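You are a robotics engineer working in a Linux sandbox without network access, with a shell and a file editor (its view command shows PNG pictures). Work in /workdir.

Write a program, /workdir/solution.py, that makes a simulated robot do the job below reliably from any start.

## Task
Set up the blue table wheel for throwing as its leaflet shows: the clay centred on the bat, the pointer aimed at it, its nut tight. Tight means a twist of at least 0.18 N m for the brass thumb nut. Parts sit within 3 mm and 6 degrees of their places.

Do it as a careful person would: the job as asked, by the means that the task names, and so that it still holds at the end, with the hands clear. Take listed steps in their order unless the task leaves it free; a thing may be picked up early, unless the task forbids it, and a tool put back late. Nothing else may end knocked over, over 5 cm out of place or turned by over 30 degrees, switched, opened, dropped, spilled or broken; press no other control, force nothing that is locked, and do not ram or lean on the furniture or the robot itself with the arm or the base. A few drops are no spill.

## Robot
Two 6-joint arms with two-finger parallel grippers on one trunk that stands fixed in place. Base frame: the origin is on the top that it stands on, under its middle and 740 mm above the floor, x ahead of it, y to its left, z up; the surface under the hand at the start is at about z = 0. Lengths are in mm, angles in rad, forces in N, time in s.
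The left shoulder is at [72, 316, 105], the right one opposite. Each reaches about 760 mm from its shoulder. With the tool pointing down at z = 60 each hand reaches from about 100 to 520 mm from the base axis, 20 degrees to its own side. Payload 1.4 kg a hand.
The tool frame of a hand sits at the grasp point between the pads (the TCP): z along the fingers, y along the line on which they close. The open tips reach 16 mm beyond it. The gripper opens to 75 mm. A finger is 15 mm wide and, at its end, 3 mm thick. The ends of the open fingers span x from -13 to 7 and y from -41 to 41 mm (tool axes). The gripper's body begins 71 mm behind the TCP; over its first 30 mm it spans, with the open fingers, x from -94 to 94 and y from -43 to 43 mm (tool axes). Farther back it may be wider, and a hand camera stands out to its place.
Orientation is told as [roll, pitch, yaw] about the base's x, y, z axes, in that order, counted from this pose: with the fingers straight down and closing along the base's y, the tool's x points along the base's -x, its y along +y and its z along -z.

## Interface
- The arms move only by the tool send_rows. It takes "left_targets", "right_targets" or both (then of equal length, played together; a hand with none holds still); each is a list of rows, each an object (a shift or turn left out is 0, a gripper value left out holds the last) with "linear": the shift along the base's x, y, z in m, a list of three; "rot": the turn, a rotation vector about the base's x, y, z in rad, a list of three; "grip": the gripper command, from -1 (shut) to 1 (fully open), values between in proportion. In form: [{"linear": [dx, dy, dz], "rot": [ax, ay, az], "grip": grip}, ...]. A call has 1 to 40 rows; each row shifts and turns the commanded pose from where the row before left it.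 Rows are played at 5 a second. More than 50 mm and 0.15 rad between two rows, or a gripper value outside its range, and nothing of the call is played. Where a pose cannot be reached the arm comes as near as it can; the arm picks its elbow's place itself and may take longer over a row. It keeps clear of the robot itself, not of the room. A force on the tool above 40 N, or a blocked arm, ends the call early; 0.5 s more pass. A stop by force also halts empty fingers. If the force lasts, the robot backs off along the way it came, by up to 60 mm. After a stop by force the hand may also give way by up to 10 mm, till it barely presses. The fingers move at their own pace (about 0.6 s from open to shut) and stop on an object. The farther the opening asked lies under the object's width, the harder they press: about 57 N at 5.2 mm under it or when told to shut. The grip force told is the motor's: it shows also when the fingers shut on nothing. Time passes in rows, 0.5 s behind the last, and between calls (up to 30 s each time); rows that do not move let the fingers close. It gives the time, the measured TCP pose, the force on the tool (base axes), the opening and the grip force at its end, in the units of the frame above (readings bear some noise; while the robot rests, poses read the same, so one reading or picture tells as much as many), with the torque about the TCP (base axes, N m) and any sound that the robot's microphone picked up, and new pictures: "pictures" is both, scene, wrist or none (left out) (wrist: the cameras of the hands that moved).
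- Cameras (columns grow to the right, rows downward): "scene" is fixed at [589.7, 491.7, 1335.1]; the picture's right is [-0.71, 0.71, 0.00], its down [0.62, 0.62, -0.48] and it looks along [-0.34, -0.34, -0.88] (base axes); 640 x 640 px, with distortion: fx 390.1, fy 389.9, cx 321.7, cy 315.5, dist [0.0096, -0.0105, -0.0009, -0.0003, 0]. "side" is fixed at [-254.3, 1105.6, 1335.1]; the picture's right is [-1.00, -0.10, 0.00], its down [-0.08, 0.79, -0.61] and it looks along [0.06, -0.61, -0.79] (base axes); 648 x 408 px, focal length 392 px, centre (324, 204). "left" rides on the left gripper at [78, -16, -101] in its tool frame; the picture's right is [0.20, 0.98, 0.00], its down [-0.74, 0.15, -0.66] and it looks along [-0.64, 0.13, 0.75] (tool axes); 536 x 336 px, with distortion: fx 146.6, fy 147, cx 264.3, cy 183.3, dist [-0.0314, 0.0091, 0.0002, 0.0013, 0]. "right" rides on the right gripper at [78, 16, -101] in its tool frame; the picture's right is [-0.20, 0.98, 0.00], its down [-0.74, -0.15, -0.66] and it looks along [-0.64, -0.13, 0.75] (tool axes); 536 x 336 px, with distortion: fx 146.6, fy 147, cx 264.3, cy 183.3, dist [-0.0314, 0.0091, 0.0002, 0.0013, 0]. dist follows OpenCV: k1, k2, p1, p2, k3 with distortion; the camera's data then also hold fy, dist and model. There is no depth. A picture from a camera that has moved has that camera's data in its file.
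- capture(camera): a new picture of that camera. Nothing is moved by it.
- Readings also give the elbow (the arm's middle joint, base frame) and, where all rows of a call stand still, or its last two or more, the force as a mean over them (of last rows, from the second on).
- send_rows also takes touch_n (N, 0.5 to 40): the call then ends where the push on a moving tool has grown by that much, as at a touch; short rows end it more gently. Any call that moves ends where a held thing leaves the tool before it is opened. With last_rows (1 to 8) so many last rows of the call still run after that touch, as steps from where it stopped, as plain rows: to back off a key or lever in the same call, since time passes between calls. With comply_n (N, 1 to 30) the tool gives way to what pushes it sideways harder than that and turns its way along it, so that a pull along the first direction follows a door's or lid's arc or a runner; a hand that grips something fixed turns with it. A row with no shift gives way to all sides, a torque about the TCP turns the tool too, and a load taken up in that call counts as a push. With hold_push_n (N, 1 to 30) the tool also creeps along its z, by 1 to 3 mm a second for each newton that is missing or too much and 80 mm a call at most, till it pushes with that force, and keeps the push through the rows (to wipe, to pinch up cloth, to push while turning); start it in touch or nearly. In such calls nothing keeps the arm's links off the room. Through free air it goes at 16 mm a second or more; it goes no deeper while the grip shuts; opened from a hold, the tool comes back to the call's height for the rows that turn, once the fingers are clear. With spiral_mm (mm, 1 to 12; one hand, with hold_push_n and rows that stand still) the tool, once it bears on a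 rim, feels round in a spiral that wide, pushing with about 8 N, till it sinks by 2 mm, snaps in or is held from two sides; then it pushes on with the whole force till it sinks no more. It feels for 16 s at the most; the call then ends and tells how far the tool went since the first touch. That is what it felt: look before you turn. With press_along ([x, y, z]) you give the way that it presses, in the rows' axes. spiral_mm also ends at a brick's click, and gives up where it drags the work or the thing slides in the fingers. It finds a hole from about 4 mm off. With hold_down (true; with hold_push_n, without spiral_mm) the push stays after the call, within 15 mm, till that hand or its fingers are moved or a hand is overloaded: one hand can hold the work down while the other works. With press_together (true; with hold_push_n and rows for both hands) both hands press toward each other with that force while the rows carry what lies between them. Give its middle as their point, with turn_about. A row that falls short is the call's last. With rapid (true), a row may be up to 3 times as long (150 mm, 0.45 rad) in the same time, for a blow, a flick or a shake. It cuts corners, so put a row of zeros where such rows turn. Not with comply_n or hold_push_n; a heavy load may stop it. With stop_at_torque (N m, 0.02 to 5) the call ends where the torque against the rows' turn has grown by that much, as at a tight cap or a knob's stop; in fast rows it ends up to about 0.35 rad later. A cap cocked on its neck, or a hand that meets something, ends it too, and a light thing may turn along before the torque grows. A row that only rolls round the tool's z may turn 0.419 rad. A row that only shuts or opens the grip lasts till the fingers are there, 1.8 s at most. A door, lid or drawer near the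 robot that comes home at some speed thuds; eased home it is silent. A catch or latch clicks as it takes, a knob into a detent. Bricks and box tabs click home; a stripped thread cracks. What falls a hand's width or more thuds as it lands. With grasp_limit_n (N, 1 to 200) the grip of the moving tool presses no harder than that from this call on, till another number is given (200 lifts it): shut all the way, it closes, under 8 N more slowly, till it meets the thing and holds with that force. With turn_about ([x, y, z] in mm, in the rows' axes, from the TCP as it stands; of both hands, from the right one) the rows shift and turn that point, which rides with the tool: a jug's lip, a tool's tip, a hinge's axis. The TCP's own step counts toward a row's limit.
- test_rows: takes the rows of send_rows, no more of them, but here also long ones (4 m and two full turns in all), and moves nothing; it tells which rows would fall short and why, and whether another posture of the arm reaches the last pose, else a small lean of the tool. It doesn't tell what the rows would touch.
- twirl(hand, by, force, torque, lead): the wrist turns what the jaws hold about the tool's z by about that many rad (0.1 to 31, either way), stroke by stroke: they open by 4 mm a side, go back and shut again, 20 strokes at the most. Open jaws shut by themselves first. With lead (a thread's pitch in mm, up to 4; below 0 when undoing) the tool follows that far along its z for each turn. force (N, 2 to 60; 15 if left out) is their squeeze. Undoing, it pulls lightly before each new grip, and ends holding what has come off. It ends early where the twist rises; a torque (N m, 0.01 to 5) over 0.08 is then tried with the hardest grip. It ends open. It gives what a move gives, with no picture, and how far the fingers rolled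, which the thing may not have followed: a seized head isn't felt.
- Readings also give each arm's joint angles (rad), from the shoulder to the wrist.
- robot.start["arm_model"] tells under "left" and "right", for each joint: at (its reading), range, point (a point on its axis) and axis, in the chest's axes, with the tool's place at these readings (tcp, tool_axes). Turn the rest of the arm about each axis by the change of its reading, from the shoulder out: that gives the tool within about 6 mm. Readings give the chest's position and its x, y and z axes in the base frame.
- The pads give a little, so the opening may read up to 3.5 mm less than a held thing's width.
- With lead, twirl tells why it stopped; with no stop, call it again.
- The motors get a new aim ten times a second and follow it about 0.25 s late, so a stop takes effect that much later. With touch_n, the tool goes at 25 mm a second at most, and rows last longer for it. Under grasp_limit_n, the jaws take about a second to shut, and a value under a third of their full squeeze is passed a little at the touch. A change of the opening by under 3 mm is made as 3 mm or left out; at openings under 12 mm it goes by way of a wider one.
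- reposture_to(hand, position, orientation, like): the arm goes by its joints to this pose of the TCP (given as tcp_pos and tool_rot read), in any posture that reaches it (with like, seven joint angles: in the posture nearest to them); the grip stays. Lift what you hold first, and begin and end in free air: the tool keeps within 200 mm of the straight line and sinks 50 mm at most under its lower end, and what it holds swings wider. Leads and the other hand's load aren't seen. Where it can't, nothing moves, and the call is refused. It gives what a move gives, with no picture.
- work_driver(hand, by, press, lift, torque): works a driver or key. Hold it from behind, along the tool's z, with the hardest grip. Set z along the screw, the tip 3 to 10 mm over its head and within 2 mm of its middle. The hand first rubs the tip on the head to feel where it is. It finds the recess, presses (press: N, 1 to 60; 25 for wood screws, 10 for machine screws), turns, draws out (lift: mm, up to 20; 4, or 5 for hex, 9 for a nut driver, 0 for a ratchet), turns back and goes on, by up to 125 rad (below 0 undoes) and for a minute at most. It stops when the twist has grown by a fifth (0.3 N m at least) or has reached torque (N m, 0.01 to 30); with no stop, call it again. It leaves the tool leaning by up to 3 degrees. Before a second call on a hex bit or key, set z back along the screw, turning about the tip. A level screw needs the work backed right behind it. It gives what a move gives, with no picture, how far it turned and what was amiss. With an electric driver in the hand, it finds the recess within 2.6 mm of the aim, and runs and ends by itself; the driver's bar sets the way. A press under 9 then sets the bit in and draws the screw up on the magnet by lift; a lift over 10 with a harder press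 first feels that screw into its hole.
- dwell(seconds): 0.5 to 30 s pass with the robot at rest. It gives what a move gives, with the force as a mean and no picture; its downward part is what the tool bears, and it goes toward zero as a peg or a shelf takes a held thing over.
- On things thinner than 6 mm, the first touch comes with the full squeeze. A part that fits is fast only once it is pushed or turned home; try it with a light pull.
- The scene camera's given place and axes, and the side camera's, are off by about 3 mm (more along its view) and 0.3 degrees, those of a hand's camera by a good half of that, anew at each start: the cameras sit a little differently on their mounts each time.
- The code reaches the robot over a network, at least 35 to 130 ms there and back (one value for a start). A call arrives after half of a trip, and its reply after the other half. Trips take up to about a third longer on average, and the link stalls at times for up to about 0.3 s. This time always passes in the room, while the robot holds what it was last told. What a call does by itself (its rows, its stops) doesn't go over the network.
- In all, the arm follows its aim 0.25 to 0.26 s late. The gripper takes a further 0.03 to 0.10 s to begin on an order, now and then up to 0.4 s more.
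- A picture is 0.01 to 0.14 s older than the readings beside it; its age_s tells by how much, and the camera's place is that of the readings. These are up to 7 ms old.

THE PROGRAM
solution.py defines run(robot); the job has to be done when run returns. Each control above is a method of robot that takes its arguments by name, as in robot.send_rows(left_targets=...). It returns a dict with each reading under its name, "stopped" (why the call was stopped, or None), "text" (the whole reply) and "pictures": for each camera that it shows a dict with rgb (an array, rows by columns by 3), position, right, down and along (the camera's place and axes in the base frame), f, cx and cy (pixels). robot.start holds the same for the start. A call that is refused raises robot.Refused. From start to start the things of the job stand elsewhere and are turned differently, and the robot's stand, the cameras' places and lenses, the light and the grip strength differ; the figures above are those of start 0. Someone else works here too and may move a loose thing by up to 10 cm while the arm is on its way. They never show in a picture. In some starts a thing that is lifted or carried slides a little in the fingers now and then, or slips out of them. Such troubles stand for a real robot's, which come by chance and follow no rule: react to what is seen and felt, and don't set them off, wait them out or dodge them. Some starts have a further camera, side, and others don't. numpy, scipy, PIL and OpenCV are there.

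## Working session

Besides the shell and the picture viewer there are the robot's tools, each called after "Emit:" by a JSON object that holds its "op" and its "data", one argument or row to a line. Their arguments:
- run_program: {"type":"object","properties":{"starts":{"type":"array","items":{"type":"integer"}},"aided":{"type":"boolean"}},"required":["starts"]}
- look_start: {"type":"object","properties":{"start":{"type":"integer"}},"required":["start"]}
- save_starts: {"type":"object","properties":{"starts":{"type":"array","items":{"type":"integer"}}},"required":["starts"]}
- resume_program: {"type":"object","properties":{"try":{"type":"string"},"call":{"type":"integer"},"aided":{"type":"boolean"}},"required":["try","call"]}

Start 0 reads:
time: 0.0
left_tcp_pos: [185.6, 528.6, 135.7]
left_tool_rot: [0.007, 0.004, 0.005]
left_contact_force: [0.4, 0.1, -0.3]
left_wrist_torque: [0.02, 0.02, -0.03]
left_grip_width: 75.0
left_finger_force: 0.1
left_joint angles: [-0.929, 0.045, 0.0, 1.738, 1.356, 1.578, -0.925]
left_elbow: [79.0, 325.9, 368.9]
right_tcp_pos: [399.1, -297.6, 131.0]
right_tool_rot: [0.005, -0.005, -0.004]
right_contact_force: [-0.5, -1.0, -0.2]
right_wrist_torque: [0.0, -0.02, 0.0]
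right_grip_width: 75.0
right_finger_force: 0.1
right_joint angles: [0.003, 0.435, 0.0, 1.271, 1.431, 1.566, 0.007]
right_elbow: [191.1, -299.0, 345.0]
chest position: [-0.1, 0.0, 104.8]
chest axes: [[1.0, 0.0, 0.0], [0.0, 1.0, 0.0], [0.0, 0.0, 1.0]]
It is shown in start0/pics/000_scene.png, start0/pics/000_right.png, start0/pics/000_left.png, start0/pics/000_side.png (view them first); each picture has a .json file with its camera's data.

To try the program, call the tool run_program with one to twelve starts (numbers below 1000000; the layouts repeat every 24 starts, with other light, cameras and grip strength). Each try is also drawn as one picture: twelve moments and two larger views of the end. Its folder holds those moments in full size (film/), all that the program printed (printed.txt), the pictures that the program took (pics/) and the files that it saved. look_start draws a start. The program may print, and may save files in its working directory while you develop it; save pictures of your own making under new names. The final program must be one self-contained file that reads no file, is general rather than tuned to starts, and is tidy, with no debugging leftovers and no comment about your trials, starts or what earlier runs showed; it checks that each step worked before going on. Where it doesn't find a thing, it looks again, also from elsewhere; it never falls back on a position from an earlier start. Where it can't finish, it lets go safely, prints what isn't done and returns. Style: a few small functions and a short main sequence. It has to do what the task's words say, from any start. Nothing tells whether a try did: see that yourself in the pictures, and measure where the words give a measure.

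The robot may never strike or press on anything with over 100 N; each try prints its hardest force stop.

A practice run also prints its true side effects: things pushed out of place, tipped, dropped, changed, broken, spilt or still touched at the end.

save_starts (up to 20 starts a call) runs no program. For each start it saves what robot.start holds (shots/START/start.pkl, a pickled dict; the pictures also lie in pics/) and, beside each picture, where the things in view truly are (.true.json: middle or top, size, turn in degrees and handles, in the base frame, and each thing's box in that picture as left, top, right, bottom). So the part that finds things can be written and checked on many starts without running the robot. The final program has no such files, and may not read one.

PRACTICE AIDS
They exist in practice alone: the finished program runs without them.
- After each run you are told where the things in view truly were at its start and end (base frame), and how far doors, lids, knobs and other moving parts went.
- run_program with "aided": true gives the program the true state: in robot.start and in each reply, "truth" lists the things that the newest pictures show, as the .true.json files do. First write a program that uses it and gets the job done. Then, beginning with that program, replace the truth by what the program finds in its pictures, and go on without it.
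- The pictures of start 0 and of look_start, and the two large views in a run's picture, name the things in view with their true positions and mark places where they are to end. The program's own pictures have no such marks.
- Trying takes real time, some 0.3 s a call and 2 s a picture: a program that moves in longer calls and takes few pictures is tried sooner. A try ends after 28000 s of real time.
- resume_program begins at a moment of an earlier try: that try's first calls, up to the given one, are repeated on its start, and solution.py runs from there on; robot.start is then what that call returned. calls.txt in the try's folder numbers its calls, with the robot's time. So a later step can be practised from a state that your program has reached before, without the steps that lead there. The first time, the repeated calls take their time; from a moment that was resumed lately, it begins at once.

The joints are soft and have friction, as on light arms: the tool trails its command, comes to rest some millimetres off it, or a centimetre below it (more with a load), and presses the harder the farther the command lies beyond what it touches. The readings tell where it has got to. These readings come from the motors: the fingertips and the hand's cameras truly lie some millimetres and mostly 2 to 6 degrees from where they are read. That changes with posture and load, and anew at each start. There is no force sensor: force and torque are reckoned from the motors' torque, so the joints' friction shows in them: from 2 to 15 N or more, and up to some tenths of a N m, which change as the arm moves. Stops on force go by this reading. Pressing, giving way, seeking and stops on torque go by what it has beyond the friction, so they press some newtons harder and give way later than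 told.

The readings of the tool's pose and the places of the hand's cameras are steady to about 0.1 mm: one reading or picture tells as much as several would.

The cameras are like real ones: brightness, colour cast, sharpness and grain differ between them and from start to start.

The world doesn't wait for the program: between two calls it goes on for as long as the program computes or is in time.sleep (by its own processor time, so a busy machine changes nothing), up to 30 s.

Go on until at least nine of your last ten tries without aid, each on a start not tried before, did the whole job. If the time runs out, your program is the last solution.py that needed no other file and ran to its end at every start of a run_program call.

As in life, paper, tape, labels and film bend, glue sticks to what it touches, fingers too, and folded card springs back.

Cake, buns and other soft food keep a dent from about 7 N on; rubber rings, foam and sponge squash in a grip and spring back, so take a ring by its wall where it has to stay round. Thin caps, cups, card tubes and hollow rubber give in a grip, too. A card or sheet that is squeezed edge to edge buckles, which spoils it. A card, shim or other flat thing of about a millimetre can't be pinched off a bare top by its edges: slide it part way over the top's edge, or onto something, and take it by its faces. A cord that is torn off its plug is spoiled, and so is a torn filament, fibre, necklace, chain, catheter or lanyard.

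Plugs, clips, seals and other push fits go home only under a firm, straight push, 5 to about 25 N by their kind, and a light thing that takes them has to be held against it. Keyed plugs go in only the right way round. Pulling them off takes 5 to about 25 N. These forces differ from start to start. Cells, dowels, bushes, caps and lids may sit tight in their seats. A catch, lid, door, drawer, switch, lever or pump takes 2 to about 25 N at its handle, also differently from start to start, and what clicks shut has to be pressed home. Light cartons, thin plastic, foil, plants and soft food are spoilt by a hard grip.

```bash
cd /workdir; ls -laR . | head -50; for f in start0/pics/*.json; do echo $f; cat $f; echo; done
```

```text
.:
total 16
drwxr-xr-x  4 agent agent 4096 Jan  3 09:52 .
drwxr-xr-x 22 root  root  4096 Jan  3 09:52 ..
drwxr-xr-x  2 agent agent 4096 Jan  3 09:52 pics
drwxr-xr-x  3 agent agent 4096 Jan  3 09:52 start0

./pics:
total 8
drwxr-xr-x 2 agent agent 4096 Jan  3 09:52 .
drwxr-xr-x 4 agent agent 4096 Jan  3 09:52 ..

./start0:
total 12
drwxr-xr-x 3 agent agent 4096 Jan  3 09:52 .
drwxr-xr-x 4 agent agent 4096 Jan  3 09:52 ..
drwxr-xr-x 2 agent agent 4096 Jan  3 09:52 pics

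./start0/pics:
total 1568
drwxr-xr-x 2 agent agent   4096 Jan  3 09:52 .
drwxr-xr-x 3 agent agent   4096 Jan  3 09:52 ..
-rw-r--r-- 1 agent agent    272 Jan  1  1970 000_left.json
-rw-r--r-- 1 agent agent 240190 Jan  1  1970 000_left.png
-rw-r--r-- 1 agent agent    274 Jan  1  1970 000_right.json
-rw-r--r-- 1 agent agent 266585 Jan  1  1970 000_right.png
-rw-r--r-- 1 agent agent    276 Jan  1  1970 000_scene.json
-rw-r--r-- 1 agent agent 600874 Jan  1  1970 000_scene.png
-rw-r--r-- 1 agent agent    199 Jan  1  1970 000_side.json
-rw-r--r-- 1 agent agent 463202 Jan  1  1970 000_side.png
start0/pics/000_left.json
{"position": [108.3, 511.6, 236.1], "right": [-0.2075, 0.9782, 0.0073], "down": [0.7406, 0.1522, 0.6544], "along": [0.639, 0.1412, -0.7561], "f": 146.6, "cx": 264.3, "cy": 183.3, "fy": 147.0, "dist": [-0.0314, 0.0091, 0.0002, 0.0013, 0], "model": "radial", "age_s": 0.041}
start0/pics/000_right.json
{"position": [319.8, -281.6, 231.5], "right": [0.2069, 0.9783, 0.0053], "down": [0.7345, -0.159, 0.6599], "along": [0.6464, -0.1326, -0.7514], "f": 146.6, "cx": 264.3, "cy": 183.3, "fy": 147.0, "dist": [-0.0314, 0.0091, 0.0002, 0.0013, 0], "model": "radial", "age_s": 0.049}
start0/pics/000_scene.json
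{"position": [589.7, 491.7, 1335.1], "right": [-0.7079, 0.7063, 0.0], "down": [0.6183, 0.6197, -0.4835], "along": [-0.3415, -0.3422, -0.8754], "f": 390.1, "cx": 321.7, "cy": 315.5, "fy": 389.9, "dist": [0.0096, -0.0105, -0.0009, -0.0003, 0], "model": "radial", "age_s": 0.023}
start0/pics/000_side.json
{"position": [-254.3, 1105.6, 1335.1], "right": [-0.9955, -0.0951, 0.0], "down": [-0.0754, 0.7893, -0.6094], "along": [0.0579, -0.6066, -0.7929], "f": 391.8, "cx": 324.0, "cy": 204.0, "age_s": 0.034}
```

View /workdir/start0/pics/000_scene.png

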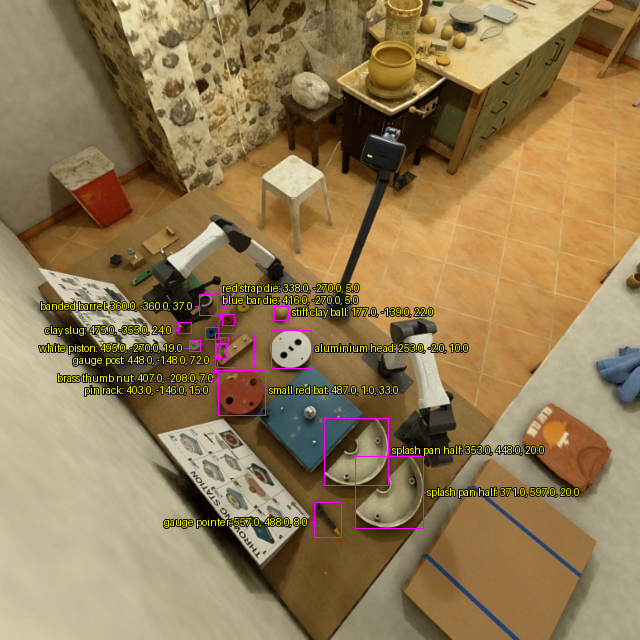

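View /workdir/start0/pics/000_right.png

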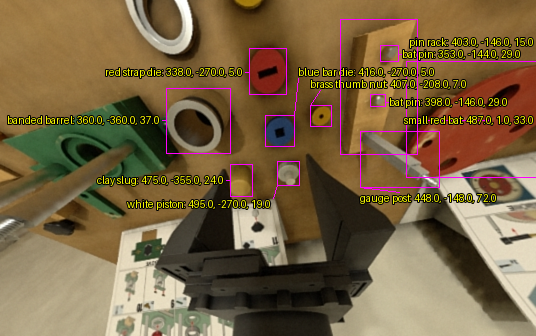

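View /workdir/start0/pics/000_left.png

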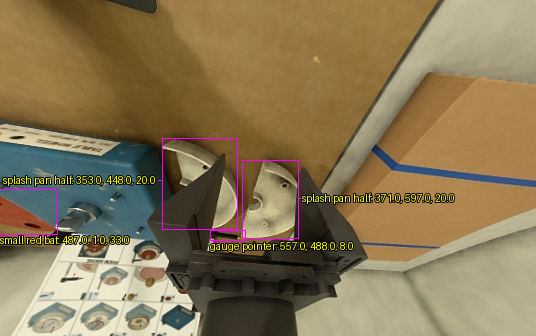

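View /workdir/start0/pics/000_side.png

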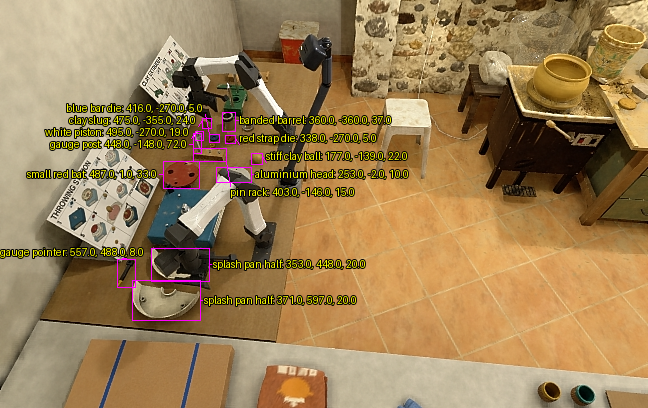

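Emit:
{"op": "save_starts", "data": {
  "starts": [0,1,2,3,4,5,6,7,8,9,10,11,12,13,14,15,16,17,18,19]
}}

```text
shots/0: start.pkl, pics/000_scene.true.json, pics/000_right.true.json, pics/000_left.true.json, pics/000_side.true.json
shots/1: start.pkl, pics/000_scene.true.json, pics/000_right.true.json, pics/000_left.true.json, pics/000_side.true.json
shots/2: start.pkl, pics/000_scene.true.json, pics/000_right.true.json, pics/000_left.true.json, pics/000_side.true.json
shots/3: start.pkl, pics/000_scene.true.json, pics/000_right.true.json, pics/000_left.true.json, pics/000_side.true.json
shots/4: start.pkl, pics/000_scene.true.json, pics/000_right.true.json, pics/000_left.true.json, pics/000_side.true.json
shots/5: start.pkl, pics/000_scene.true.json, pics/000_right.true.json, pics/000_left.true.json, pics/000_side.true.json
shots/6: start.pkl, pics/000_scene.true.json, pics/000_right.true.json, pics/000_left.true.json, pics/000_side.true.json
shots/7: start.pkl, pics/000_scene.true.json, pics/000_right.true.json, pics/000_left.true.json, pics/000_side.true.json
shots/8: start.pkl, pics/000_scene.true.json, pics/000_right.true.json, pics/000_left.true.json, pics/000_side.true.json
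shots/9: start.pkl, pics/000_scene.true.json, pics/000_right.true.json, pics/000_left.true.json, pics/000_side.true.json
shots/10: start.pkl, pics/000_scene.true.json, pics/000_right.true.json, pics/000_left.true.json, pics/000_side.true.json
shots/11: start.pkl, pics/000_scene.true.json, pics/000_right.true.json, pics/000_left.true.json, pics/000_side.true.json
shots/12: start.pkl, pics/000_scene.true.json, pics/000_right.true.json, pics/000_left.true.json, pics/000_side.true.json
shots/13: start.pkl, pics/000_scene.true.json, pics/000_right.true.json, pics/000_left.true.json, pics/000_side.true.json
shots/14: start.pkl, pics/000_scene.true.json, pics/000_right.true.json, pics/000_left.true.json, pics/000_side.true.json
shots/15: start.pkl, pics/000_scene.true.json, pics/000_right.true.json, pics/000_left.true.json, pics/000_side.true.json
shots/16: start.pkl, pics/000_scene.true.json, pics/000_right.true.json, pics/000_left.true.json, pics/000_side.true.json
shots/17: start.pkl, pics/000_scene.true.json, pics/000_right.true.json, pics/000_left.true.json, pics/000_side.true.json
shots/18: start.pkl, pics/000_scene.true.json, pics/000_right.true.json, pics/000_left.true.json, pics/000_side.true.json
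shots/19: start.pkl, pics/000_scene.true.json, pics/000_right.true.json, pics/000_left.true.json, pics/000_side.true.json
```

```bash
cd /workdir; ls -R shots | head -40; nproc; free -g; python3 -c "import cv2, scipy, numpy; print(cv2.__version__, scipy.__version__, numpy.__version__)"; pip list 2>/dev/null
```

```text
shots:
0
1
10
11
12
13
14
15
16
17
18
19
2
3
4
5
6
7
8
9

shots/0:
pics
start.pkl

shots/0/pics:
000_left.json
000_left.png
000_left.true.json
000_right.json
000_right.png
000_right.true.json
000_scene.json
000_scene.png
000_scene.true.json
000_side.json
000_side.png
000_side.true.json

2
               total        used        free      shared  buff/cache   available
Mem:               3           0           3           0           0           3
Swap:              0           0           0
4.12.0 1.16.1 2.3.5
```

Emit:
{"op": "save_starts", "data": {
  "starts": [20,21,22,23,24,25,26,27]
}}

```text
shots/20: start.pkl, pics/000_scene.true.json, pics/000_right.true.json, pics/000_left.true.json, pics/000_side.true.json
shots/21: start.pkl, pics/000_scene.true.json, pics/000_right.true.json, pics/000_left.true.json, pics/000_side.true.json
shots/22: start.pkl, pics/000_scene.true.json, pics/000_right.true.json, pics/000_left.true.json, pics/000_side.true.json
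shots/23: start.pkl, pics/000_scene.true.json, pics/000_right.true.json, pics/000_left.true.json, pics/000_side.true.json
shots/24: start.pkl, pics/000_scene.true.json, pics/000_right.true.json, pics/000_left.true.json, pics/000_side.true.json
shots/25: start.pkl, pics/000_scene.true.json, pics/000_right.true.json, pics/000_left.true.json, pics/000_side.true.json
shots/26: start.pkl, pics/000_scene.true.json, pics/000_right.true.json, pics/000_left.true.json, pics/000_side.true.json
shots/27: start.pkl, pics/000_scene.true.json, pics/000_right.true.json, pics/000_left.true.json, pics/000_side.true.json
```

```bash
cd /workdir; python3 -c "
import pickle, json
s=pickle.load(open('shots/0/start.pkl','rb'))
for k,v in s.items():
    if k=='pictures':
        for c,p in v.items(): print(c,{a:(b if a!='rgb' else b.shape) for a,b in p.items()})
    else: print(k,':',v)
"; for c in scene right left side; do echo $c; python3 -c "
import json
d=json.load(open('shots/0/pics/000_$c.true.json'))
for t in (d if isinstance(d,list) else d.items()): print(t)
"; done
```

```text
stopped : None
text : time: 0.0
left_tcp_pos: [185.6, 528.6, 135.7]
left_tool_rot: [0.007, 0.004, 0.005]
left_contact_force: [0.4, 0.1, -0.3]
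left_wrist_torque: [0.02, 0.02, -0.03]
left_grip_width: 75.0
left_finger_force: 0.1
left_joint angles: [-0.929, 0.045, 0.0, 1.738, 1.356, 1.578, -0.925]
left_elbow: [79.0, 325.9, 368.9]
right_tcp_pos: [399.1, -297.6, 131.0]
right_tool_rot: [0.005, -0.005, -0.004]
right_contact_force: [-0.5, -1.0, -0.2]
right_wrist_torque: [0.0, -0.02, 0.0]
right_grip_width: 75.0
right_finger_force: 0.1
right_joint angles: [0.003, 0.435, 0.0, 1.271, 1.431, 1.566, 0.007]
right_elbow: [191.1, -299.0, 345.0]
chest position: [-0.1, 0.0, 104.8]
chest axes: [[1.0, 0.0, 0.0], [0.0, 1.0, 0.0], [0.0, 0.0, 1.0]]
time : 0.0
left_tcp_pos : [185.6, 528.6, 135.7]
left_tool_rot : [0.007, 0.004, 0.005]
left_contact_force : [0.4, 0.1, -0.3]
left_wrist_torque : [0.02, 0.02, -0.03]
left_grip_width : 75.0
left_finger_force : 0.1
left_joint angles : [-0.929, 0.045, 0.0, 1.738, 1.356, 1.578, -0.925]
left_elbow : [79.0, 325.9, 368.9]
right_tcp_pos : [399.1, -297.6, 131.0]
right_tool_rot : [0.005, -0.005, -0.004]
right_contact_force : [-0.5, -1.0, -0.2]
right_wrist_torque : [0.0, -0.02, 0.0]
right_grip_width : 75.0
right_finger_force : 0.1
right_joint angles : [0.003, 0.435, 0.0, 1.271, 1.431, 1.566, 0.007]
right_elbow : [191.1, -299.0, 345.0]
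chest position : [-0.1, 0.0, 104.8]
chest axes : [[1.0, 0.0, 0.0], [0.0, 1.0, 0.0], [0.0, 0.0, 1.0]]
scene {'position': array([ 589.7,  491.7, 1335.1]), 'right': array([-0.7079,  0.7063,  0.    ]), 'down': array([ 0.6183,  0.6197, -0.4835]), 'along': array([-0.3415, -0.3422, -0.8754]), 'f': 390.1, 'cx': 321.7, 'cy': 315.5, 'fy': 389.9, 'dist': array([ 0.0096, -0.0105, -0.0009, -0.0003,  0.    ]), 'model': 'radial', 'age_s': 0.023, 'rgb': (640, 640, 3)}
right {'position': array([ 319.8, -281.6,  231.5]), 'right': array([0.2069, 0.9783, 0.0053]), 'down': array([ 0.7345, -0.159 ,  0.6599]), 'along': array([ 0.6464, -0.1326, -0.7514]), 'f': 146.6, 'cx': 264.3, 'cy': 183.3, 'fy': 147.0, 'dist': array([-0.0314,  0.0091,  0.0002,  0.0013,  0.    ]), 'model': 'radial', 'age_s': 0.049, 'rgb': (336, 536, 3)}
left {'position': array([108.3, 511.6, 236.1]), 'right': array([-0.2075,  0.9782,  0.0073]), 'down': array([0.7406, 0.1522, 0.6544]), 'along': array([ 0.639 ,  0.1412, -0.7561]), 'f': 146.6, 'cx': 264.3, 'cy': 183.3, 'fy': 147.0, 'dist': array([-0.0314,  0.0091,  0.0002,  0.0013,  0.    ]), 'model': 'radial', 'age_s': 0.041, 'rgb': (336, 536, 3)}
side {'position': array([-254.3, 1105.6, 1335.1]), 'right': array([-0.9955, -0.0951,  0.    ]), 'down': array([-0.0754,  0.7893, -0.6094]), 'along': array([ 0.0579, -0.6066, -0.7929]), 'f': 391.8, 'cx': 324.0, 'cy': 204.0, 'age_s': 0.034, 'rgb': (408, 648, 3)}
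arm_model : {'left': {'at': [-0.92921, 0.0452, 0.0, 1.738, 1.35542, 1.57813, -0.92433], 'range': [[-2.58309, 3.01942], [-1.53589, 2.05949], [0.0, 0.0], [0.03491, 3.05433], [-1.53589, 1.53589], [0.03491, 3.10669], [-2.05949, 2.05949]], 'point': [[60.0, 300.0, -40.9], [72.0, 316.0, 0.0], [72.0, 316.0, 0.0], [79.1, 325.6, 263.8], [230.0, 527.6, 270.7], [253.8, 559.4, 196.8], [230.0, 528.0, 161.4]], 'axis': [[0.0, 0.0, -1.0], [-0.8012, 0.5984, 0.0], [0.0, 0.0, 0.0], [-0.8012, 0.5984, 0.0], [-0.8012, 0.5984, 0.0], [0.5984, 0.8012, 0.0028], [0.0042, -0.0066, 1.0]], 'slides': [False, False, False, False, False, False, False], 'tcp': [185.4, 528.7, 30.6], 'tool_axes': [[-1.0, -0.0049, 0.0042], [-0.0049, 1.0, 0.0067], [-0.0042, 0.0066, -1.0]]}, 'right': {'at': [0.00384, 0.43389, 0.0, 1.27025, 1.43187, 1.56626, 0.00733], 'range': [[-2.58309, 3.01942], [-1.53589, 2.05949], [0.0, 0.0], [0.03491, 3.05433], [-1.53589, 1.53589], [0.03491, 3.10669], [-2.05949, 2.05949]], 'point': [[60.0, -300.0, -40.9], [80.0, -299.9, 0.0], [80.0, -299.9, 0.0], [191.0, -299.5, 239.6], [441.8, -298.5, 266.5], [481.7, -298.4, 192.7], [442.4, -298.4, 157.2]], 'axis': [[0.0, 0.0, 1.0], [-0.0038, 1.0, 0.0], [0.0, 0.0, 0.0], [-0.0038, 1.0, 0.0], [-0.0038, 1.0, 0.0], [-1.0, -0.0038, -0.0057], [0.0056, 0.0046, -1.0]], 'slides': [False, False, False, False, False, False, False], 'tcp': [399.2, -297.6, 25.9], 'tool_axes': [[-1.0, 0.0037, -0.0056], [0.0036, 1.0, 0.0046], [0.0056, 0.0046, -1.0]]}}
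scene
('time_s', 0.0)
('things', [{'name': 'splash pan half', 'centre': [353.0, 448.0, 20.0], 'size': [244.0, 121.0, 40.0], 'yaw': 0.0, 'tilt': 0, 'foot_top_z': [0.0, 40.0], 'handles': [[353.0, 505.0, 32.0]], 'box': [324, 418, 388, 485]}, {'name': 'splash pan half', 'centre': [371.0, 597.0, 20.0], 'size': [244.0, 121.0, 40.0], 'yaw': -5.0, 'tilt': 0, 'foot_top_z': [0.0, 40.0], 'handles': [[375.0, 654.0, 32.0]], 'box': [355, 456, 423, 528]}, {'name': 'aluminium head', 'centre': [253.0, -2.0, 10.0], 'size': [150.0, 150.0, 20.0], 'yaw': -90.0, 'tilt': 0, 'foot_top_z': [0.0, 20.0], 'handles': [[253.0, -2.0, 15.0]], 'box': [271, 330, 311, 368]}, {'name': 'small red bat', 'centre': [487.0, 1.0, 33.0], 'size': [156.0, 156.0, 9.0], 'yaw': -95.0, 'tilt': 0, 'foot_top_z': [28.0, 37.0], 'handles': [[418.0, 7.0, 33.0]], 'box': [218, 370, 265, 415]}, {'name': 'stiff clay ball', 'centre': [177.0, -139.0, 22.0], 'size': [52.0, 52.0, 44.0], 'yaw': -86.0, 'tilt': 0, 'foot_top_z': [0.0, 44.0], 'box': [274, 306, 288, 320]}, {'name': 'bat pin', 'centre': [353.0, -144.0, 29.0], 'size': [12.0, 12.0, 22.0], 'yaw': -92.0, 'tilt': 0, 'foot_top_z': [18.0, 40.0]}, {'name': 'bat pin', 'centre': [398.0, -146.0, 29.0], 'size': [12.0, 12.0, 22.0], 'yaw': -92.0, 'tilt': 0, 'foot_top_z': [18.0, 40.0]}, {'name': 'gauge post', 'centre': [448.0, -148.0, 72.0], 'size': [12.0, 12.0, 136.0], 'yaw': -92.0, 'tilt': 0, 'foot_top_z': [4.0, 140.0], 'box': [216, 343, 226, 358]}, {'name': 'gauge pointer', 'centre': [557.0, 488.0, 8.0], 'size': [111.0, 22.0, 15.0], 'yaw': -95.0, 'tilt': 0, 'foot_top_z': [0.0, 15.0], 'box': [314, 502, 341, 537]}, {'name': 'brass thumb nut', 'centre': [407.0, -208.0, 7.0], 'size': [27.0, 27.0, 14.0], 'yaw': -108.0, 'tilt': 0, 'foot_top_z': [0.0, 14.0], 'box': [220, 337, 228, 344]}, {'name':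 'banded barrel', 'centre': [360.0, -360.0, 37.0], 'size': [55.0, 55.0, 73.0], 'yaw': -90.0, 'tilt': 0, 'foot_top_z': [0.0, 73.0], 'box': [199, 294, 217, 315]}, {'name': 'blue bar die', 'centre': [416.0, -270.0, 5.0], 'size': [45.0, 45.0, 10.0], 'yaw': -90.0, 'tilt': 0, 'foot_top_z': [0.0, 10.0], 'box': [205, 327, 218, 339]}, {'name': 'red strap die', 'centre': [338.0, -270.0, 5.0], 'size': [45.0, 45.0, 10.0], 'yaw': -90.0, 'tilt': 0, 'foot_top_z': [0.0, 10.0], 'box': [222, 314, 234, 325]}, {'name': 'clay slug', 'centre': [475.0, -355.0, 24.0], 'size': [37.0, 37.0, 48.0], 'yaw': -90.0, 'tilt': 0, 'foot_top_z': [0.0, 48.0], 'box': [178, 322, 191, 333]}, {'name': 'white piston', 'centre': [495.0, -270.0, 19.0], 'size': [40.0, 40.0, 38.0], 'yaw': -90.0, 'tilt': 0, 'foot_top_z': [0.0, 38.0], 'box': [189, 340, 200, 351]}, {'name': 'pin rack', 'centre': [403.0, -146.0, 15.0], 'size': [44.0, 140.0, 30.0], 'yaw': -92.0, 'tilt': 0, 'foot_top_z': [0.0, 30.0], 'box': [215, 333, 254, 367]}])
right
('time_s', 0.0)
('things', [{'name': 'splash pan half', 'centre': [353.0, 448.0, 20.0], 'size': [244.0, 121.0, 40.0], 'yaw': 0.0, 'tilt': 0, 'foot_top_z': [0.0, 40.0], 'handles': [[353.0, 505.0, 32.0]]}, {'name': 'splash pan half', 'centre': [371.0, 597.0, 20.0], 'size': [244.0, 121.0, 40.0], 'yaw': -5.0, 'tilt': 0, 'foot_top_z': [0.0, 40.0], 'handles': [[375.0, 654.0, 32.0]]}, {'name': 'aluminium head', 'centre': [253.0, -2.0, 10.0], 'size': [150.0, 150.0, 20.0], 'yaw': -90.0, 'tilt': 0, 'foot_top_z': [0.0, 20.0], 'handles': [[253.0, -2.0, 15.0]]}, {'name': 'small red bat', 'centre': [487.0, 1.0, 33.0], 'size': [156.0, 156.0, 9.0], 'yaw': -95.0, 'tilt': 0, 'foot_top_z': [28.0, 37.0], 'handles': [[418.0, 7.0, 33.0]], 'box': [406, 61, 575, 177]}, {'name': 'stiff clay ball', 'centre': [177.0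, -139.0, 22.0], 'size': [52.0, 52.0, 44.0], 'yaw': -86.0, 'tilt': 0, 'foot_top_z': [0.0, 44.0]}, {'name': 'bat pin', 'centre': [353.0, -144.0, 29.0], 'size': [12.0, 12.0, 22.0], 'yaw': -92.0, 'tilt': 0, 'foot_top_z': [18.0, 40.0], 'box': [380, 45, 398, 61]}, {'name': 'bat pin', 'centre': [398.0, -146.0, 29.0], 'size': [12.0, 12.0, 22.0], 'yaw': -92.0, 'tilt': 0, 'foot_top_z': [18.0, 40.0], 'box': [370, 94, 385, 106]}, {'name': 'gauge post', 'centre': [448.0, -148.0, 72.0], 'size': [12.0, 12.0, 136.0], 'yaw': -92.0, 'tilt': 0, 'foot_top_z': [4.0, 140.0], 'box': [360, 131, 439, 187]}, {'name': 'gauge pointer', 'centre': [557.0, 488.0, 8.0], 'size': [111.0, 22.0, 15.0], 'yaw': -95.0, 'tilt': 0, 'foot_top_z': [0.0, 15.0]}, {'name': 'brass thumb nut', 'centre': [407.0, -208.0, 7.0], 'size': [27.0, 27.0, 14.0], 'yaw': -108.0, 'tilt': 0, 'foot_top_z': [0.0, 14.0], 'box': [310, 105, 331, 126]}, {'name': 'banded barrel', 'centre': [360.0, -360.0, 37.0], 'size': [55.0, 55.0, 73.0], 'yaw': -90.0, 'tilt': 0, 'foot_top_z': [0.0, 73.0], 'box': [166, 88, 230, 153]}, {'name': 'blue bar die', 'centre': [416.0, -270.0, 5.0], 'size': [45.0, 45.0, 10.0], 'yaw': -90.0, 'tilt': 0, 'foot_top_z': [0.0, 10.0], 'box': [265, 115, 294, 146]}, {'name': 'red strap die', 'centre': [338.0, -270.0, 5.0], 'size': [45.0, 45.0, 10.0], 'yaw': -90.0, 'tilt': 0, 'foot_top_z': [0.0, 10.0], 'box': [249, 48, 286, 94]}, {'name': 'clay slug', 'centre': [475.0, -355.0, 24.0], 'size': [37.0, 37.0, 48.0], 'yaw': -90.0, 'tilt': 0, 'foot_top_z': [0.0, 48.0], 'box': [230, 164, 252, 196]}, {'name': 'white piston', 'centre': [495.0, -270.0, 19.0], 'size': [40.0, 40.0, 38.0], 'yaw': -90.0, 'tilt': 0, 'foot_top_z': [0.0, 38.0], 'box': [277, 161, 299, 185]}, {'name': 'pin rack', 'centre': [403.0, -146.0, 15.0], 'size': [44.0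, 140.0, 30.0], 'yaw': -92.0, 'tilt': 0, 'foot_top_z': [0.0, 30.0], 'box': [340, 19, 417, 154]}])
left
('time_s', 0.0)
('things', [{'name': 'splash pan half', 'centre': [353.0, 448.0, 20.0], 'size': [244.0, 121.0, 40.0], 'yaw': 0.0, 'tilt': 0, 'foot_top_z': [0.0, 40.0], 'handles': [[353.0, 505.0, 32.0]], 'box': [162, 138, 237, 229]}, {'name': 'splash pan half', 'centre': [371.0, 597.0, 20.0], 'size': [244.0, 121.0, 40.0], 'yaw': -5.0, 'tilt': 0, 'foot_top_z': [0.0, 40.0], 'handles': [[375.0, 654.0, 32.0]], 'box': [242, 160, 298, 238]}, {'name': 'aluminium head', 'centre': [253.0, -2.0, 10.0], 'size': [150.0, 150.0, 20.0], 'yaw': -90.0, 'tilt': 0, 'foot_top_z': [0.0, 20.0], 'handles': [[253.0, -2.0, 15.0]]}, {'name': 'small red bat', 'centre': [487.0, 1.0, 33.0], 'size': [156.0, 156.0, 9.0], 'yaw': -95.0, 'tilt': 0, 'foot_top_z': [28.0, 37.0], 'handles': [[418.0, 7.0, 33.0]], 'box': [-51, 189, 57, 234]}, {'name': 'stiff clay ball', 'centre': [177.0, -139.0, 22.0], 'size': [52.0, 52.0, 44.0], 'yaw': -86.0, 'tilt': 0, 'foot_top_z': [0.0, 44.0]}, {'name': 'bat pin', 'centre': [353.0, -144.0, 29.0], 'size': [12.0, 12.0, 22.0], 'yaw': -92.0, 'tilt': 0, 'foot_top_z': [18.0, 40.0]}, {'name': 'bat pin', 'centre': [398.0, -146.0, 29.0], 'size': [12.0, 12.0, 22.0], 'yaw': -92.0, 'tilt': 0, 'foot_top_z': [18.0, 40.0]}, {'name': 'gauge post', 'centre': [448.0, -148.0, 72.0], 'size': [12.0, 12.0, 136.0], 'yaw': -92.0, 'tilt': 0, 'foot_top_z': [4.0, 140.0]}, {'name': 'gauge pointer', 'centre': [557.0, 488.0, 8.0], 'size': [111.0, 22.0, 15.0], 'yaw': -95.0, 'tilt': 0, 'foot_top_z': [0.0, 15.0], 'box': [210, 230, 245, 240]}, {'name': 'brass thumb nut', 'centre': [407.0, -208.0, 7.0], 'size': [27.0, 27.0, 14.0], 'yaw': -108.0, 'tilt': 0, 'foot_top_z': [0.0, 14.0]}, {'name': 'banded barrel',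 'centre': [360.0, -360.0, 37.0], 'size': [55.0, 55.0, 73.0], 'yaw': -90.0, 'tilt': 0, 'foot_top_z': [0.0, 73.0]}, {'name': 'blue bar die', 'centre': [416.0, -270.0, 5.0], 'size': [45.0, 45.0, 10.0], 'yaw': -90.0, 'tilt': 0, 'foot_top_z': [0.0, 10.0]}, {'name': 'red strap die', 'centre': [338.0, -270.0, 5.0], 'size': [45.0, 45.0, 10.0], 'yaw': -90.0, 'tilt': 0, 'foot_top_z': [0.0, 10.0]}, {'name': 'clay slug', 'centre': [475.0, -355.0, 24.0], 'size': [37.0, 37.0, 48.0], 'yaw': -90.0, 'tilt': 0, 'foot_top_z': [0.0, 48.0]}, {'name': 'white piston', 'centre': [495.0, -270.0, 19.0], 'size': [40.0, 40.0, 38.0], 'yaw': -90.0, 'tilt': 0, 'foot_top_z': [0.0, 38.0]}, {'name': 'pin rack', 'centre': [403.0, -146.0, 15.0], 'size': [44.0, 140.0, 30.0], 'yaw': -92.0, 'tilt': 0, 'foot_top_z': [0.0, 30.0]}])
side
('time_s', 0.0)
('things', [{'name': 'splash pan half', 'centre': [353.0, 448.0, 20.0], 'size': [244.0, 121.0, 40.0], 'yaw': 0.0, 'tilt': 0, 'foot_top_z': [0.0, 40.0], 'handles': [[353.0, 505.0, 32.0]], 'box': [151, 248, 209, 281]}, {'name': 'splash pan half', 'centre': [371.0, 597.0, 20.0], 'size': [244.0, 121.0, 40.0], 'yaw': -5.0, 'tilt': 0, 'foot_top_z': [0.0, 40.0], 'handles': [[375.0, 654.0, 32.0]], 'box': [132, 280, 200, 320]}, {'name': 'aluminium head', 'centre': [253.0, -2.0, 10.0], 'size': [150.0, 150.0, 20.0], 'yaw': -90.0, 'tilt': 0, 'foot_top_z': [0.0, 20.0], 'handles': [[253.0, -2.0, 15.0]], 'box': [216, 167, 251, 182]}, {'name': 'small red bat', 'centre': [487.0, 1.0, 33.0], 'size': [156.0, 156.0, 9.0], 'yaw': -95.0, 'tilt': 0, 'foot_top_z': [28.0, 37.0], 'handles': [[418.0, 7.0, 33.0]], 'box': [163, 161, 199, 188]}, {'name': 'stiff clay ball', 'centre': [177.0, -139.0, 22.0], 'size': [52.0, 52.0, 44.0], 'yaw': -86.0, 'tilt': 0, 'foot_top_z': [0.0, 44.0], 'box':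 [251, 153, 262, 164]}, {'name': 'bat pin', 'centre': [353.0, -144.0, 29.0], 'size': [12.0, 12.0, 22.0], 'yaw': -92.0, 'tilt': 0, 'foot_top_z': [18.0, 40.0]}, {'name': 'bat pin', 'centre': [398.0, -146.0, 29.0], 'size': [12.0, 12.0, 22.0], 'yaw': -92.0, 'tilt': 0, 'foot_top_z': [18.0, 40.0]}, {'name': 'gauge post', 'centre': [448.0, -148.0, 72.0], 'size': [12.0, 12.0, 136.0], 'yaw': -92.0, 'tilt': 0, 'foot_top_z': [4.0, 140.0], 'box': [193, 133, 201, 153]}, {'name': 'gauge pointer', 'centre': [557.0, 488.0, 8.0], 'size': [111.0, 22.0, 15.0], 'yaw': -95.0, 'tilt': 0, 'foot_top_z': [0.0, 15.0], 'box': [117, 259, 135, 287]}, {'name': 'brass thumb nut', 'centre': [407.0, -208.0, 7.0], 'size': [27.0, 27.0, 14.0], 'yaw': -108.0, 'tilt': 0, 'foot_top_z': [0.0, 14.0]}, {'name': 'banded barrel', 'centre': [360.0, -360.0, 37.0], 'size': [55.0, 55.0, 73.0], 'yaw': -90.0, 'tilt': 0, 'foot_top_z': [0.0, 73.0], 'box': [222, 112, 235, 131]}, {'name': 'blue bar die', 'centre': [416.0, -270.0, 5.0], 'size': [45.0, 45.0, 10.0], 'yaw': -90.0, 'tilt': 0, 'foot_top_z': [0.0, 10.0], 'box': [209, 134, 219, 142]}, {'name': 'red strap die', 'centre': [338.0, -270.0, 5.0], 'size': [45.0, 45.0, 10.0], 'yaw': -90.0, 'tilt': 0, 'foot_top_z': [0.0, 10.0], 'box': [225, 135, 235, 143]}, {'name': 'clay slug', 'centre': [475.0, -355.0, 24.0], 'size': [37.0, 37.0, 48.0], 'yaw': -90.0, 'tilt': 0, 'foot_top_z': [0.0, 48.0], 'box': [202, 118, 211, 128]}, {'name': 'white piston', 'centre': [495.0, -270.0, 19.0], 'size': [40.0, 40.0, 38.0], 'yaw': -90.0, 'tilt': 0, 'foot_top_z': [0.0, 38.0], 'box': [195, 131, 203, 140]}, {'name': 'pin rack', 'centre': [403.0, -146.0, 15.0], 'size': [44.0, 140.0, 30.0], 'yaw': -92.0, 'tilt': 0, 'foot_top_z': [0.0, 30.0], 'box': [193, 148, 226, 161]}])
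```

```bash
cd /workdir; mkdir -p v; cat > tbl.py <<'E'
import json,pickle
for s in range(28):
    d=json.load(open(f'shots/{s}/pics/000_scene.true.json'))
    st=pickle.load(open(f'shots/{s}/start.pkl','rb'))
    print('==',s,list(st['pictures']),st['left_tcp_pos'],st['right_tcp_pos'],st['chest position'], st['pictures']['scene']['position'])
    print('   '+' | '.join(f"{t['name'].split()[-1][:5]} {int(t['centre'][0])},{int(t['centre'][1])},{int(t['centre'][2])} y{int(t['yaw'])}" for t in d['things'] if t['name'] not in('banded barrel','blue bar die','red strap die','white piston','clay slug')))
E
python3 tbl.py
python3 -c "
import cv2,numpy as np
for k in range(3):
    ims=[cv2.imread(f'shots/{s}/pics/000_scene.png')[180:640,20:480] for s in range(k*8,k*8+8)]
    cv2.imwrite(f'v/m{k}.png',np.vstack([np.hstack(ims[:4]),np.hstack(ims[4:])]))
"
```

```text
== 0 ['scene', 'right', 'left', 'side'] [185.6, 528.6, 135.7] [399.1, -297.6, 131.0] [-0.1, 0.0, 104.8] [ 589.7  491.7 1335.1]
   half 353,448,20 y0 | half 371,597,20 y-5 | head 253,-2,10 y-90 | bat 487,1,33 y-95 | ball 177,-139,22 y-86 | pin 353,-144,29 y-92 | pin 398,-146,29 y-92 | post 448,-148,72 y-92 | point 557,488,8 y-95 | nut 407,-208,7 y-108 | rack 403,-146,15 y-92
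== 1 ['scene', 'right', 'left', 'side'] [398.4, 296.8, 128.7] [399.0, -297.6, 131.1] [0.0, 0.1, 105.1] [-1333.3   819.2  1414.7]
   half 375,437,20 y-1 | half 373,587,20 y-4 | head 315,-14,10 y-92 | bat 491,-3,33 y-92 | ball 221,-149,22 y-119 | pin 362,-183,29 y-75 | pin 405,-171,29 y-75 | post 453,-158,72 y-75 | point 538,434,8 y-89 | nut 630,-73,7 y-105 | wheel 380,230,56 y-90
== 2 ['scene', 'right', 'left', 'side'] [398.4, 297.5, 133.9] [398.8, -298.0, 131.2] [-0.1, 0.1, 105.1] [ 653.8  434.1 1257.7]
   half 326,354,20 y-1 | half 376,508,20 y0 | head 251,-102,10 y-82 | bat 496,-98,33 y-89 | ball 274,-276,22 y-61 | pin 363,-255,29 y-83 | pin 408,-249,29 y-83 | post 458,-243,72 y-83 | point 493,351,8 y-90 | nut 552,-217,7 y-70 | rack 413,-249,15 y-83 | wheel 380,130,56 y-90
== 3 ['scene', 'right', 'left', 'side'] [399.2, 297.1, 112.5] [397.4, -298.1, 132.1] [-0.0, 0.0, 104.9] [-270.9  764.4 1543.8]
   half 333,362,20 y0 | half 380,499,20 y0 | head 285,-93,10 y-84 | bat 498,-102,33 y-90 | ball 193,-249,22 y-77 | pin 351,-238,29 y-82 | pin 396,-232,29 y-82 | post 445,-225,72 y-82 | point 545,324,8 y-90 | nut 587,-234,7 y-84 | rack 401,-231,15 y-82 | wheel 380,130,56 y-90
== 4 ['scene', 'right', 'left', 'side'] [399.2, 297.6, 121.4] [399.7, -297.4, 130.7] [0.1, -0.1, 105.0] [-90.6  24.4 636.4]
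   half 327,449,20 y1 | half 378,606,20 y0 | head 236,-6,10 y-87 | bat 489,-3,33 y-90 | ball 165,-147,22 y-82 | pin 339,-138,29 y-100 | pin 384,-146,29 y-100 | post 433,-154,72 y-100 | point 544,421,8 y-76 | nut 645,-67,7 y-91 | wheel 380,230,56 y-90
== 5 ['scene', 'right', 'left', 'side'] [398.4, 297.2, 133.1] [398.0, -297.5, 131.1] [0.0, 0.0, 104.9] [-212.5  767.7 1560.5]
   half 391,334,20 y-1 | half 384,488,20 y3 | head 282,-92,10 y-94 | bat 495,-101,33 y-86 | ball 145,-181,22 y-106 | pin 338,-233,29 y-95 | pin 383,-237,29 y-95 | post 433,-241,72 y-95 | point 568,395,8 y-90 | nut 646,-128,7 y-81 | rack 388,-237,15 y-95 | wheel 380,130,56 y-90
== 6 ['scene', 'right', 'left', 'side'] [398.8, 297.2, 129.3] [398.1, -297.4, 131.2] [-0.2, -0.0, 104.9] [  11.7  866.3 1418. ]
   half 363,348,20 y1 | half 365,500,20 y3 | head 280,-113,10 y-91 | bat 490,-113,33 y-85 | ball 235,-239,22 y-78 | pin 352,-249,29 y-107 | pin 395,-261,29 y-107 | post 443,-276,72 y-107 | point 557,417,8 y-122 | nut 629,-205,7 y-101 | rack 400,-263,15 y-107 | wheel 380,130,56 y-90
== 7 ['scene', 'right', 'left', 'side'] [398.1, 297.1, 132.1] [398.4, -297.5, 131.1] [0.1, 0.2, 105.1] [-146.1  969.3 1338.7]
   half 389,347,20 y-4 | half 341,501,20 y2 | head 246,-104,10 y-97 | bat 492,-110,33 y-94 | ball 253,-280,22 y-117 | pin 357,-248,29 y-118 | pin 397,-269,29 y-118 | post 441,-293,72 y-118 | point 547,415,8 y-94 | nut 557,-244,7 y-121 | rack 402,-272,15 y-118 | wheel 380,130,56 y-90
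== 8 ['scene', 'right', 'left', 'side'] [397.9, 297.3, 132.0] [398.2, -297.4, 131.0] [0.1, 0.1, 104.9] [-711.8 1091.  1269.3]
   half 392,347,20 y1 | half 380,499,20 y0 | head 293,-98,10 y-80 | bat 495,-104,33 y-90 | ball 205,-241,22 y-107 | pin 370,-266,29 y-98 | pin 414,-272,29 y-98 | post 464,-279,72 y-98 | point 555,346,8 y-95 | nut 537,-260,7 y-62 | rack 419,-272,15 y-98 | wheel 380,130,56 y-90
== 9 ['scene', 'right', 'left', 'side'] [192.4, 524.9, 132.2] [398.9, -297.6, 131.0] [-0.2, 0.0, 104.9] [-88.5  23.5 638.7]
   half 334,455,20 y0 | half 380,599,20 y0 | head 290,-19,10 y-89 | bat 488,1,33 y-95 | ball 186,-160,22 y-78 | pin 351,-148,29 y-97 | pin 396,-154,29 y-97 | post 445,-160,72 y-97 | point 522,447,8 y-85 | nut 630,-73,7 y-93 | rack 400,-154,15 y-97
== 10 ['scene', 'right', 'left', 'side'] [192.3, 524.7, 131.9] [398.6, -298.2, 131.1] [-0.4, -0.1, 105.0] [-1463.6   710.3  1401.8]
   half 311,441,20 y4 | half 343,593,20 y3 | head 261,6,10 y-90 | bat 486,9,33 y-90 | ball 232,-165,22 y-87 | pin 356,-148,29 y-103 | pin 400,-158,29 y-103 | post 448,-169,72 y-103 | point 487,434,8 y-68 | nut 526,-176,7 y-117 | rack 405,-159,15 y-103
== 11 ['scene', 'right', 'left', 'side'] [197.1, 522.2, 120.3] [397.7, -297.6, 130.8] [0.0, -0.1, 105.0] [-129.9 1081.  1324. ]
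   half 332,439,20 y2 | half 370,592,20 y-5 | head 317,-14,10 y-89 | bat 494,3,33 y-90 | ball 274,-164,22 y-65 | pin 353,-145,29 y-99 | pin 398,-152,29 y-99 | post 447,-160,72 y-99 | point 509,434,8 y-113 | nut 575,-156,7 y-67 | rack 403,-153,15 y-99
== 12 ['scene', 'right', 'left', 'side'] [399.0, 297.1, 121.9] [397.7, -297.8, 130.9] [0.0, 0.0, 105.0] [ 519.3  217.4 1571.5]
   half 388,450,20 y0 | half 380,599,20 y0 | head 274,-15,10 y-87 | bat 492,1,33 y-86 | ball 219,-159,22 y-86 | pin 340,-153,29 y-106 | pin 383,-165,29 y-106 | post 431,-179,72 y-106 | point 550,421,8 y-84 | nut 660,-112,7 y-90 | wheel 380,230,56 y-90
== 13 ['scene', 'right', 'left', 'side'] [399.1, 297.3, 129.3] [397.9, -297.4, 131.1] [-0.2, 0.0, 104.9] [-279.4  781.9 1563.2]
   half 384,354,20 y4 | half 380,499,20 y0 | head 263,-112,10 y-90 | bat 498,-102,33 y-90 | ball 250,-258,22 y-80 | pin 347,-280,29 y-66 | pin 388,-262,29 y-66 | post 433,-241,72 y-66 | point 556,266,8 y-99 | nut 636,-198,7 y-65 | rack 392,-260,15 y-66 | wheel 380,130,56 y-90
== 14 ['scene', 'right', 'left', 'side'] [189.5, 527.0, 133.5] [397.6, -297.5, 132.2] [-0.1, 0.1, 105.1] [ 665.2  806.  1105.9]
   half 364,445,20 y2 | half 385,599,20 y4 | head 271,-5,10 y-98 | bat 498,-2,33 y-90 | ball 209,-157,22 y-73 | pin 356,-168,29 y-89 | pin 401,-168,29 y-89 | post 451,-167,72 y-89 | point 568,514,8 y-115 | nut 629,-79,7 y-58 | rack 406,-168,15 y-89
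== 15 ['scene', 'right', 'left', 'side'] [397.6, 297.7, 131.6] [398.3, -297.9, 131.1] [0.1, -0.1, 104.9] [ 587.9  151.1 1502.1]
   half 311,638,20 y2 | half 338,794,20 y-3 | head 298,190,10 y-92 | bat 482,199,33 y-99 | ball 269,36,22 y-124 | pin 361,66,29 y-95 | pin 406,62,29 y-95 | post 456,58,72 y-95 | point 546,676,8 y-94 | nut 425,-6,7 y-86 | wheel 380,430,56 y-90 | rest 482,199,14 y-99 | yoke 430,-475,6 y0 | ring 265,-160,7 y-90
== 16 ['scene', 'right', 'left', 'side'] [397.9, 297.7, 131.8] [398.1, -297.3, 131.2] [-0.1, 0.0, 104.9] [-719.9 1155.8 1220.2]
   half 293,341,20 y4 | half 379,493,20 y0 | head 317,-95,10 y-88 | bat 494,-111,33 y-94 | ball 196,-193,22 y-92 | pin 355,-286,29 y-88 | pin 400,-284,29 y-88 | post 450,-283,72 y-88 | point 555,246,8 y-93 | nut 635,-212,7 y-91 | rack 405,-284,15 y-88 | wheel 380,130,56 y-90
== 17 ['scene', 'right', 'left', 'side'] [398.0, 297.7, 125.2] [399.6, -297.2, 130.9] [-0.0, 0.1, 104.9] [ 303.9  429.2 1520.5]
   half 374,356,20 y2 | half 380,499,20 y0 | head 314,-98,10 y-98 | bat 498,-102,33 y-90 | ball 296,-267,22 y-81 | pin 375,-252,29 y-93 | pin 420,-255,29 y-93 | post 469,-258,72 y-93 | point 561,326,8 y-97 | nut 535,-214,7 y-120 | rack 424,-255,15 y-93 | wheel 380,130,56 y-90
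== 18 ['scene', 'right', 'left', 'side'] [399.9, 297.6, 110.3] [397.1, -297.8, 132.2] [-0.0, 0.1, 104.8] [-216.1  782.8 1560.7]
   half 321,343,20 y-2 | half 357,495,20 y-3 | head 313,-101,10 y-98 | bat 498,-102,33 y-90 | ball 152,-203,22 y-108 | pin 363,-268,29 y-96 | pin 407,-272,29 y-96 | post 457,-277,72 y-96 | point 552,283,8 y-103 | nut 650,-221,7 y-111 | rack 412,-273,15 y-96 | wheel 380,130,56 y-90
== 19 ['scene', 'right', 'left', 'side'] [398.4, 297.0, 128.5] [399.6, -298.1, 130.6] [0.0, 0.0, 105.1] [ 336.2  551.9 1478.8]
   half 390,349,20 y1 | half 385,495,20 y0 | head 303,-110,10 y-80 | bat 498,-102,33 y-90 | ball 174,-243,22 y-99 | pin 368,-266,29 y-107 | pin 411,-279,29 y-107 | post 459,-293,72 y-107 | point 546,410,8 y-86 | nut 635,-146,7 y-80 | rack 416,-280,15 y-107 | wheel 380,130,56 y-90
== 20 ['scene', 'right', 'left', 'side'] [399.2, 296.9, 119.2] [397.6, -297.0, 131.0] [0.0, 0.0, 105.0] [-179.6  746.  1525.9]
   half 344,340,20 y-1 | half 341,493,20 y-2 | head 307,-99,10 y-78 | bat 498,-102,33 y-90 | ball 248,-247,22 y-76 | pin 360,-263,29 y-88 | pin 405,-262,29 y-88 | post 455,-260,72 y-88 | point 551,281,8 y-99 | nut 517,-264,7 y-66 | rack 410,-262,15 y-88 | wheel 380,130,56 y-90
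== 21 ['scene', 'right', 'left', 'side'] [397.1, 297.4, 133.8] [398.9, -298.1, 131.1] [0.1, -0.1, 105.1] [-454.5  823.3 1517.1]
   half 334,350,20 y6 | half 380,499,20 y0 | head 299,-113,10 y-87 | bat 498,-102,33 y-90 | ball 246,-285,22 y-117 | pin 359,-266,29 y-90 | pin 404,-266,29 y-90 | post 454,-266,72 y-90 | point 531,359,8 y-73 | nut 553,-280,7 y-60 | rack 409,-266,15 y-90 | wheel 380,130,56 y-90
== 22 ['scene', 'right', 'left', 'side'] [399.4, 297.4, 119.4] [398.7, -297.5, 131.2] [-0.2, -0.1, 104.9] [ 602.9  781.2 1018.9]
   half 369,340,20 y3 | half 382,503,20 y0 | head 219,-108,10 y-78 | bat 492,-116,33 y-92 | ball 239,-264,22 y-95 | pin 348,-247,29 y-100 | pin 392,-255,29 y-100 | post 442,-264,72 y-100 | point 535,356,8 y-99 | nut 563,-265,7 y-93 | rack 397,-256,15 y-100 | wheel 380,130,56 y-90
== 23 ['scene', 'right', 'left', 'side'] [398.9, 297.1, 129.6] [399.7, -297.6, 130.7] [0.0, -0.1, 105.0] [ 638.4  780.7 1554.8]
   half 383,352,20 y-2 | half 369,505,20 y1 | head 320,-93,10 y-84 | bat 498,-102,33 y-90 | ball 132,-174,22 y-70 | pin 337,-265,29 y-94 | pin 382,-268,29 y-94 | post 431,-272,72 y-94 | point 556,395,8 y-91 | nut 498,-221,7 y-95 | rack 387,-268,15 y-94 | wheel 380,130,56 y-90
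== 24 ['scene', 'right', 'left', 'side'] [185.8, 528.8, 135.4] [399.6, -297.7, 130.8] [-0.1, 0.0, 104.9] [ 595.6  120.2 1469.4]
   half 353,448,20 y0 | half 371,597,20 y-5 | head 253,-2,10 y-90 | bat 487,1,33 y-95 | ball 177,-139,22 y-86 | pin 353,-144,29 y-92 | pin 398,-146,29 y-92 | post 448,-148,72 y-92 | point 557,488,8 y-95 | nut 407,-208,7 y-108 | rack 403,-146,15 y-92
== 25 ['scene', 'right', 'left', 'side'] [398.5, 297.1, 129.0] [399.0, -297.4, 131.0] [0.1, -0.1, 104.9] [-1297.9   805.6  1443.7]
   half 375,437,20 y-1 | half 373,587,20 y-4 | head 315,-14,10 y-92 | bat 491,-3,33 y-92 | ball 221,-149,22 y-119 | pin 362,-183,29 y-75 | pin 405,-171,29 y-75 | post 453,-158,72 y-75 | point 538,434,8 y-89 | nut 630,-73,7 y-105 | wheel 380,230,56 y-90
== 26 ['scene', 'right', 'left', 'side'] [397.9, 297.3, 134.0] [398.9, -298.0, 131.0] [0.1, -0.0, 105.1] [-100.2   12.   623.2]
   half 326,354,20 y-1 | half 376,508,20 y0 | head 251,-102,10 y-82 | bat 496,-98,33 y-89 | ball 274,-276,22 y-61 | pin 363,-255,29 y-83 | pin 408,-249,29 y-83 | post 458,-243,72 y-83 | point 493,351,8 y-90 | nut 552,-217,7 y-70 | rack 413,-249,15 y-83 | wheel 380,130,56 y-90
== 27 ['scene', 'right', 'left', 'side'] [399.5, 297.3, 112.4] [397.1, -298.0, 132.2] [-0.2, -0.0, 105.0] [ -369.7 -1621.   1391.2]
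   half 333,362,20 y0 | half 380,499,20 y0 | head 285,-93,10 y-84 | bat 498,-102,33 y-90 | ball 193,-249,22 y-77 | pin 351,-238,29 y-82 | pin 396,-232,29 y-82 | post 445,-225,72 y-82 | point 545,324,8 y-90 | nut 587,-234,7 y-84 | rack 401,-231,15 y-82 | wheel 380,130,56 y-90
```

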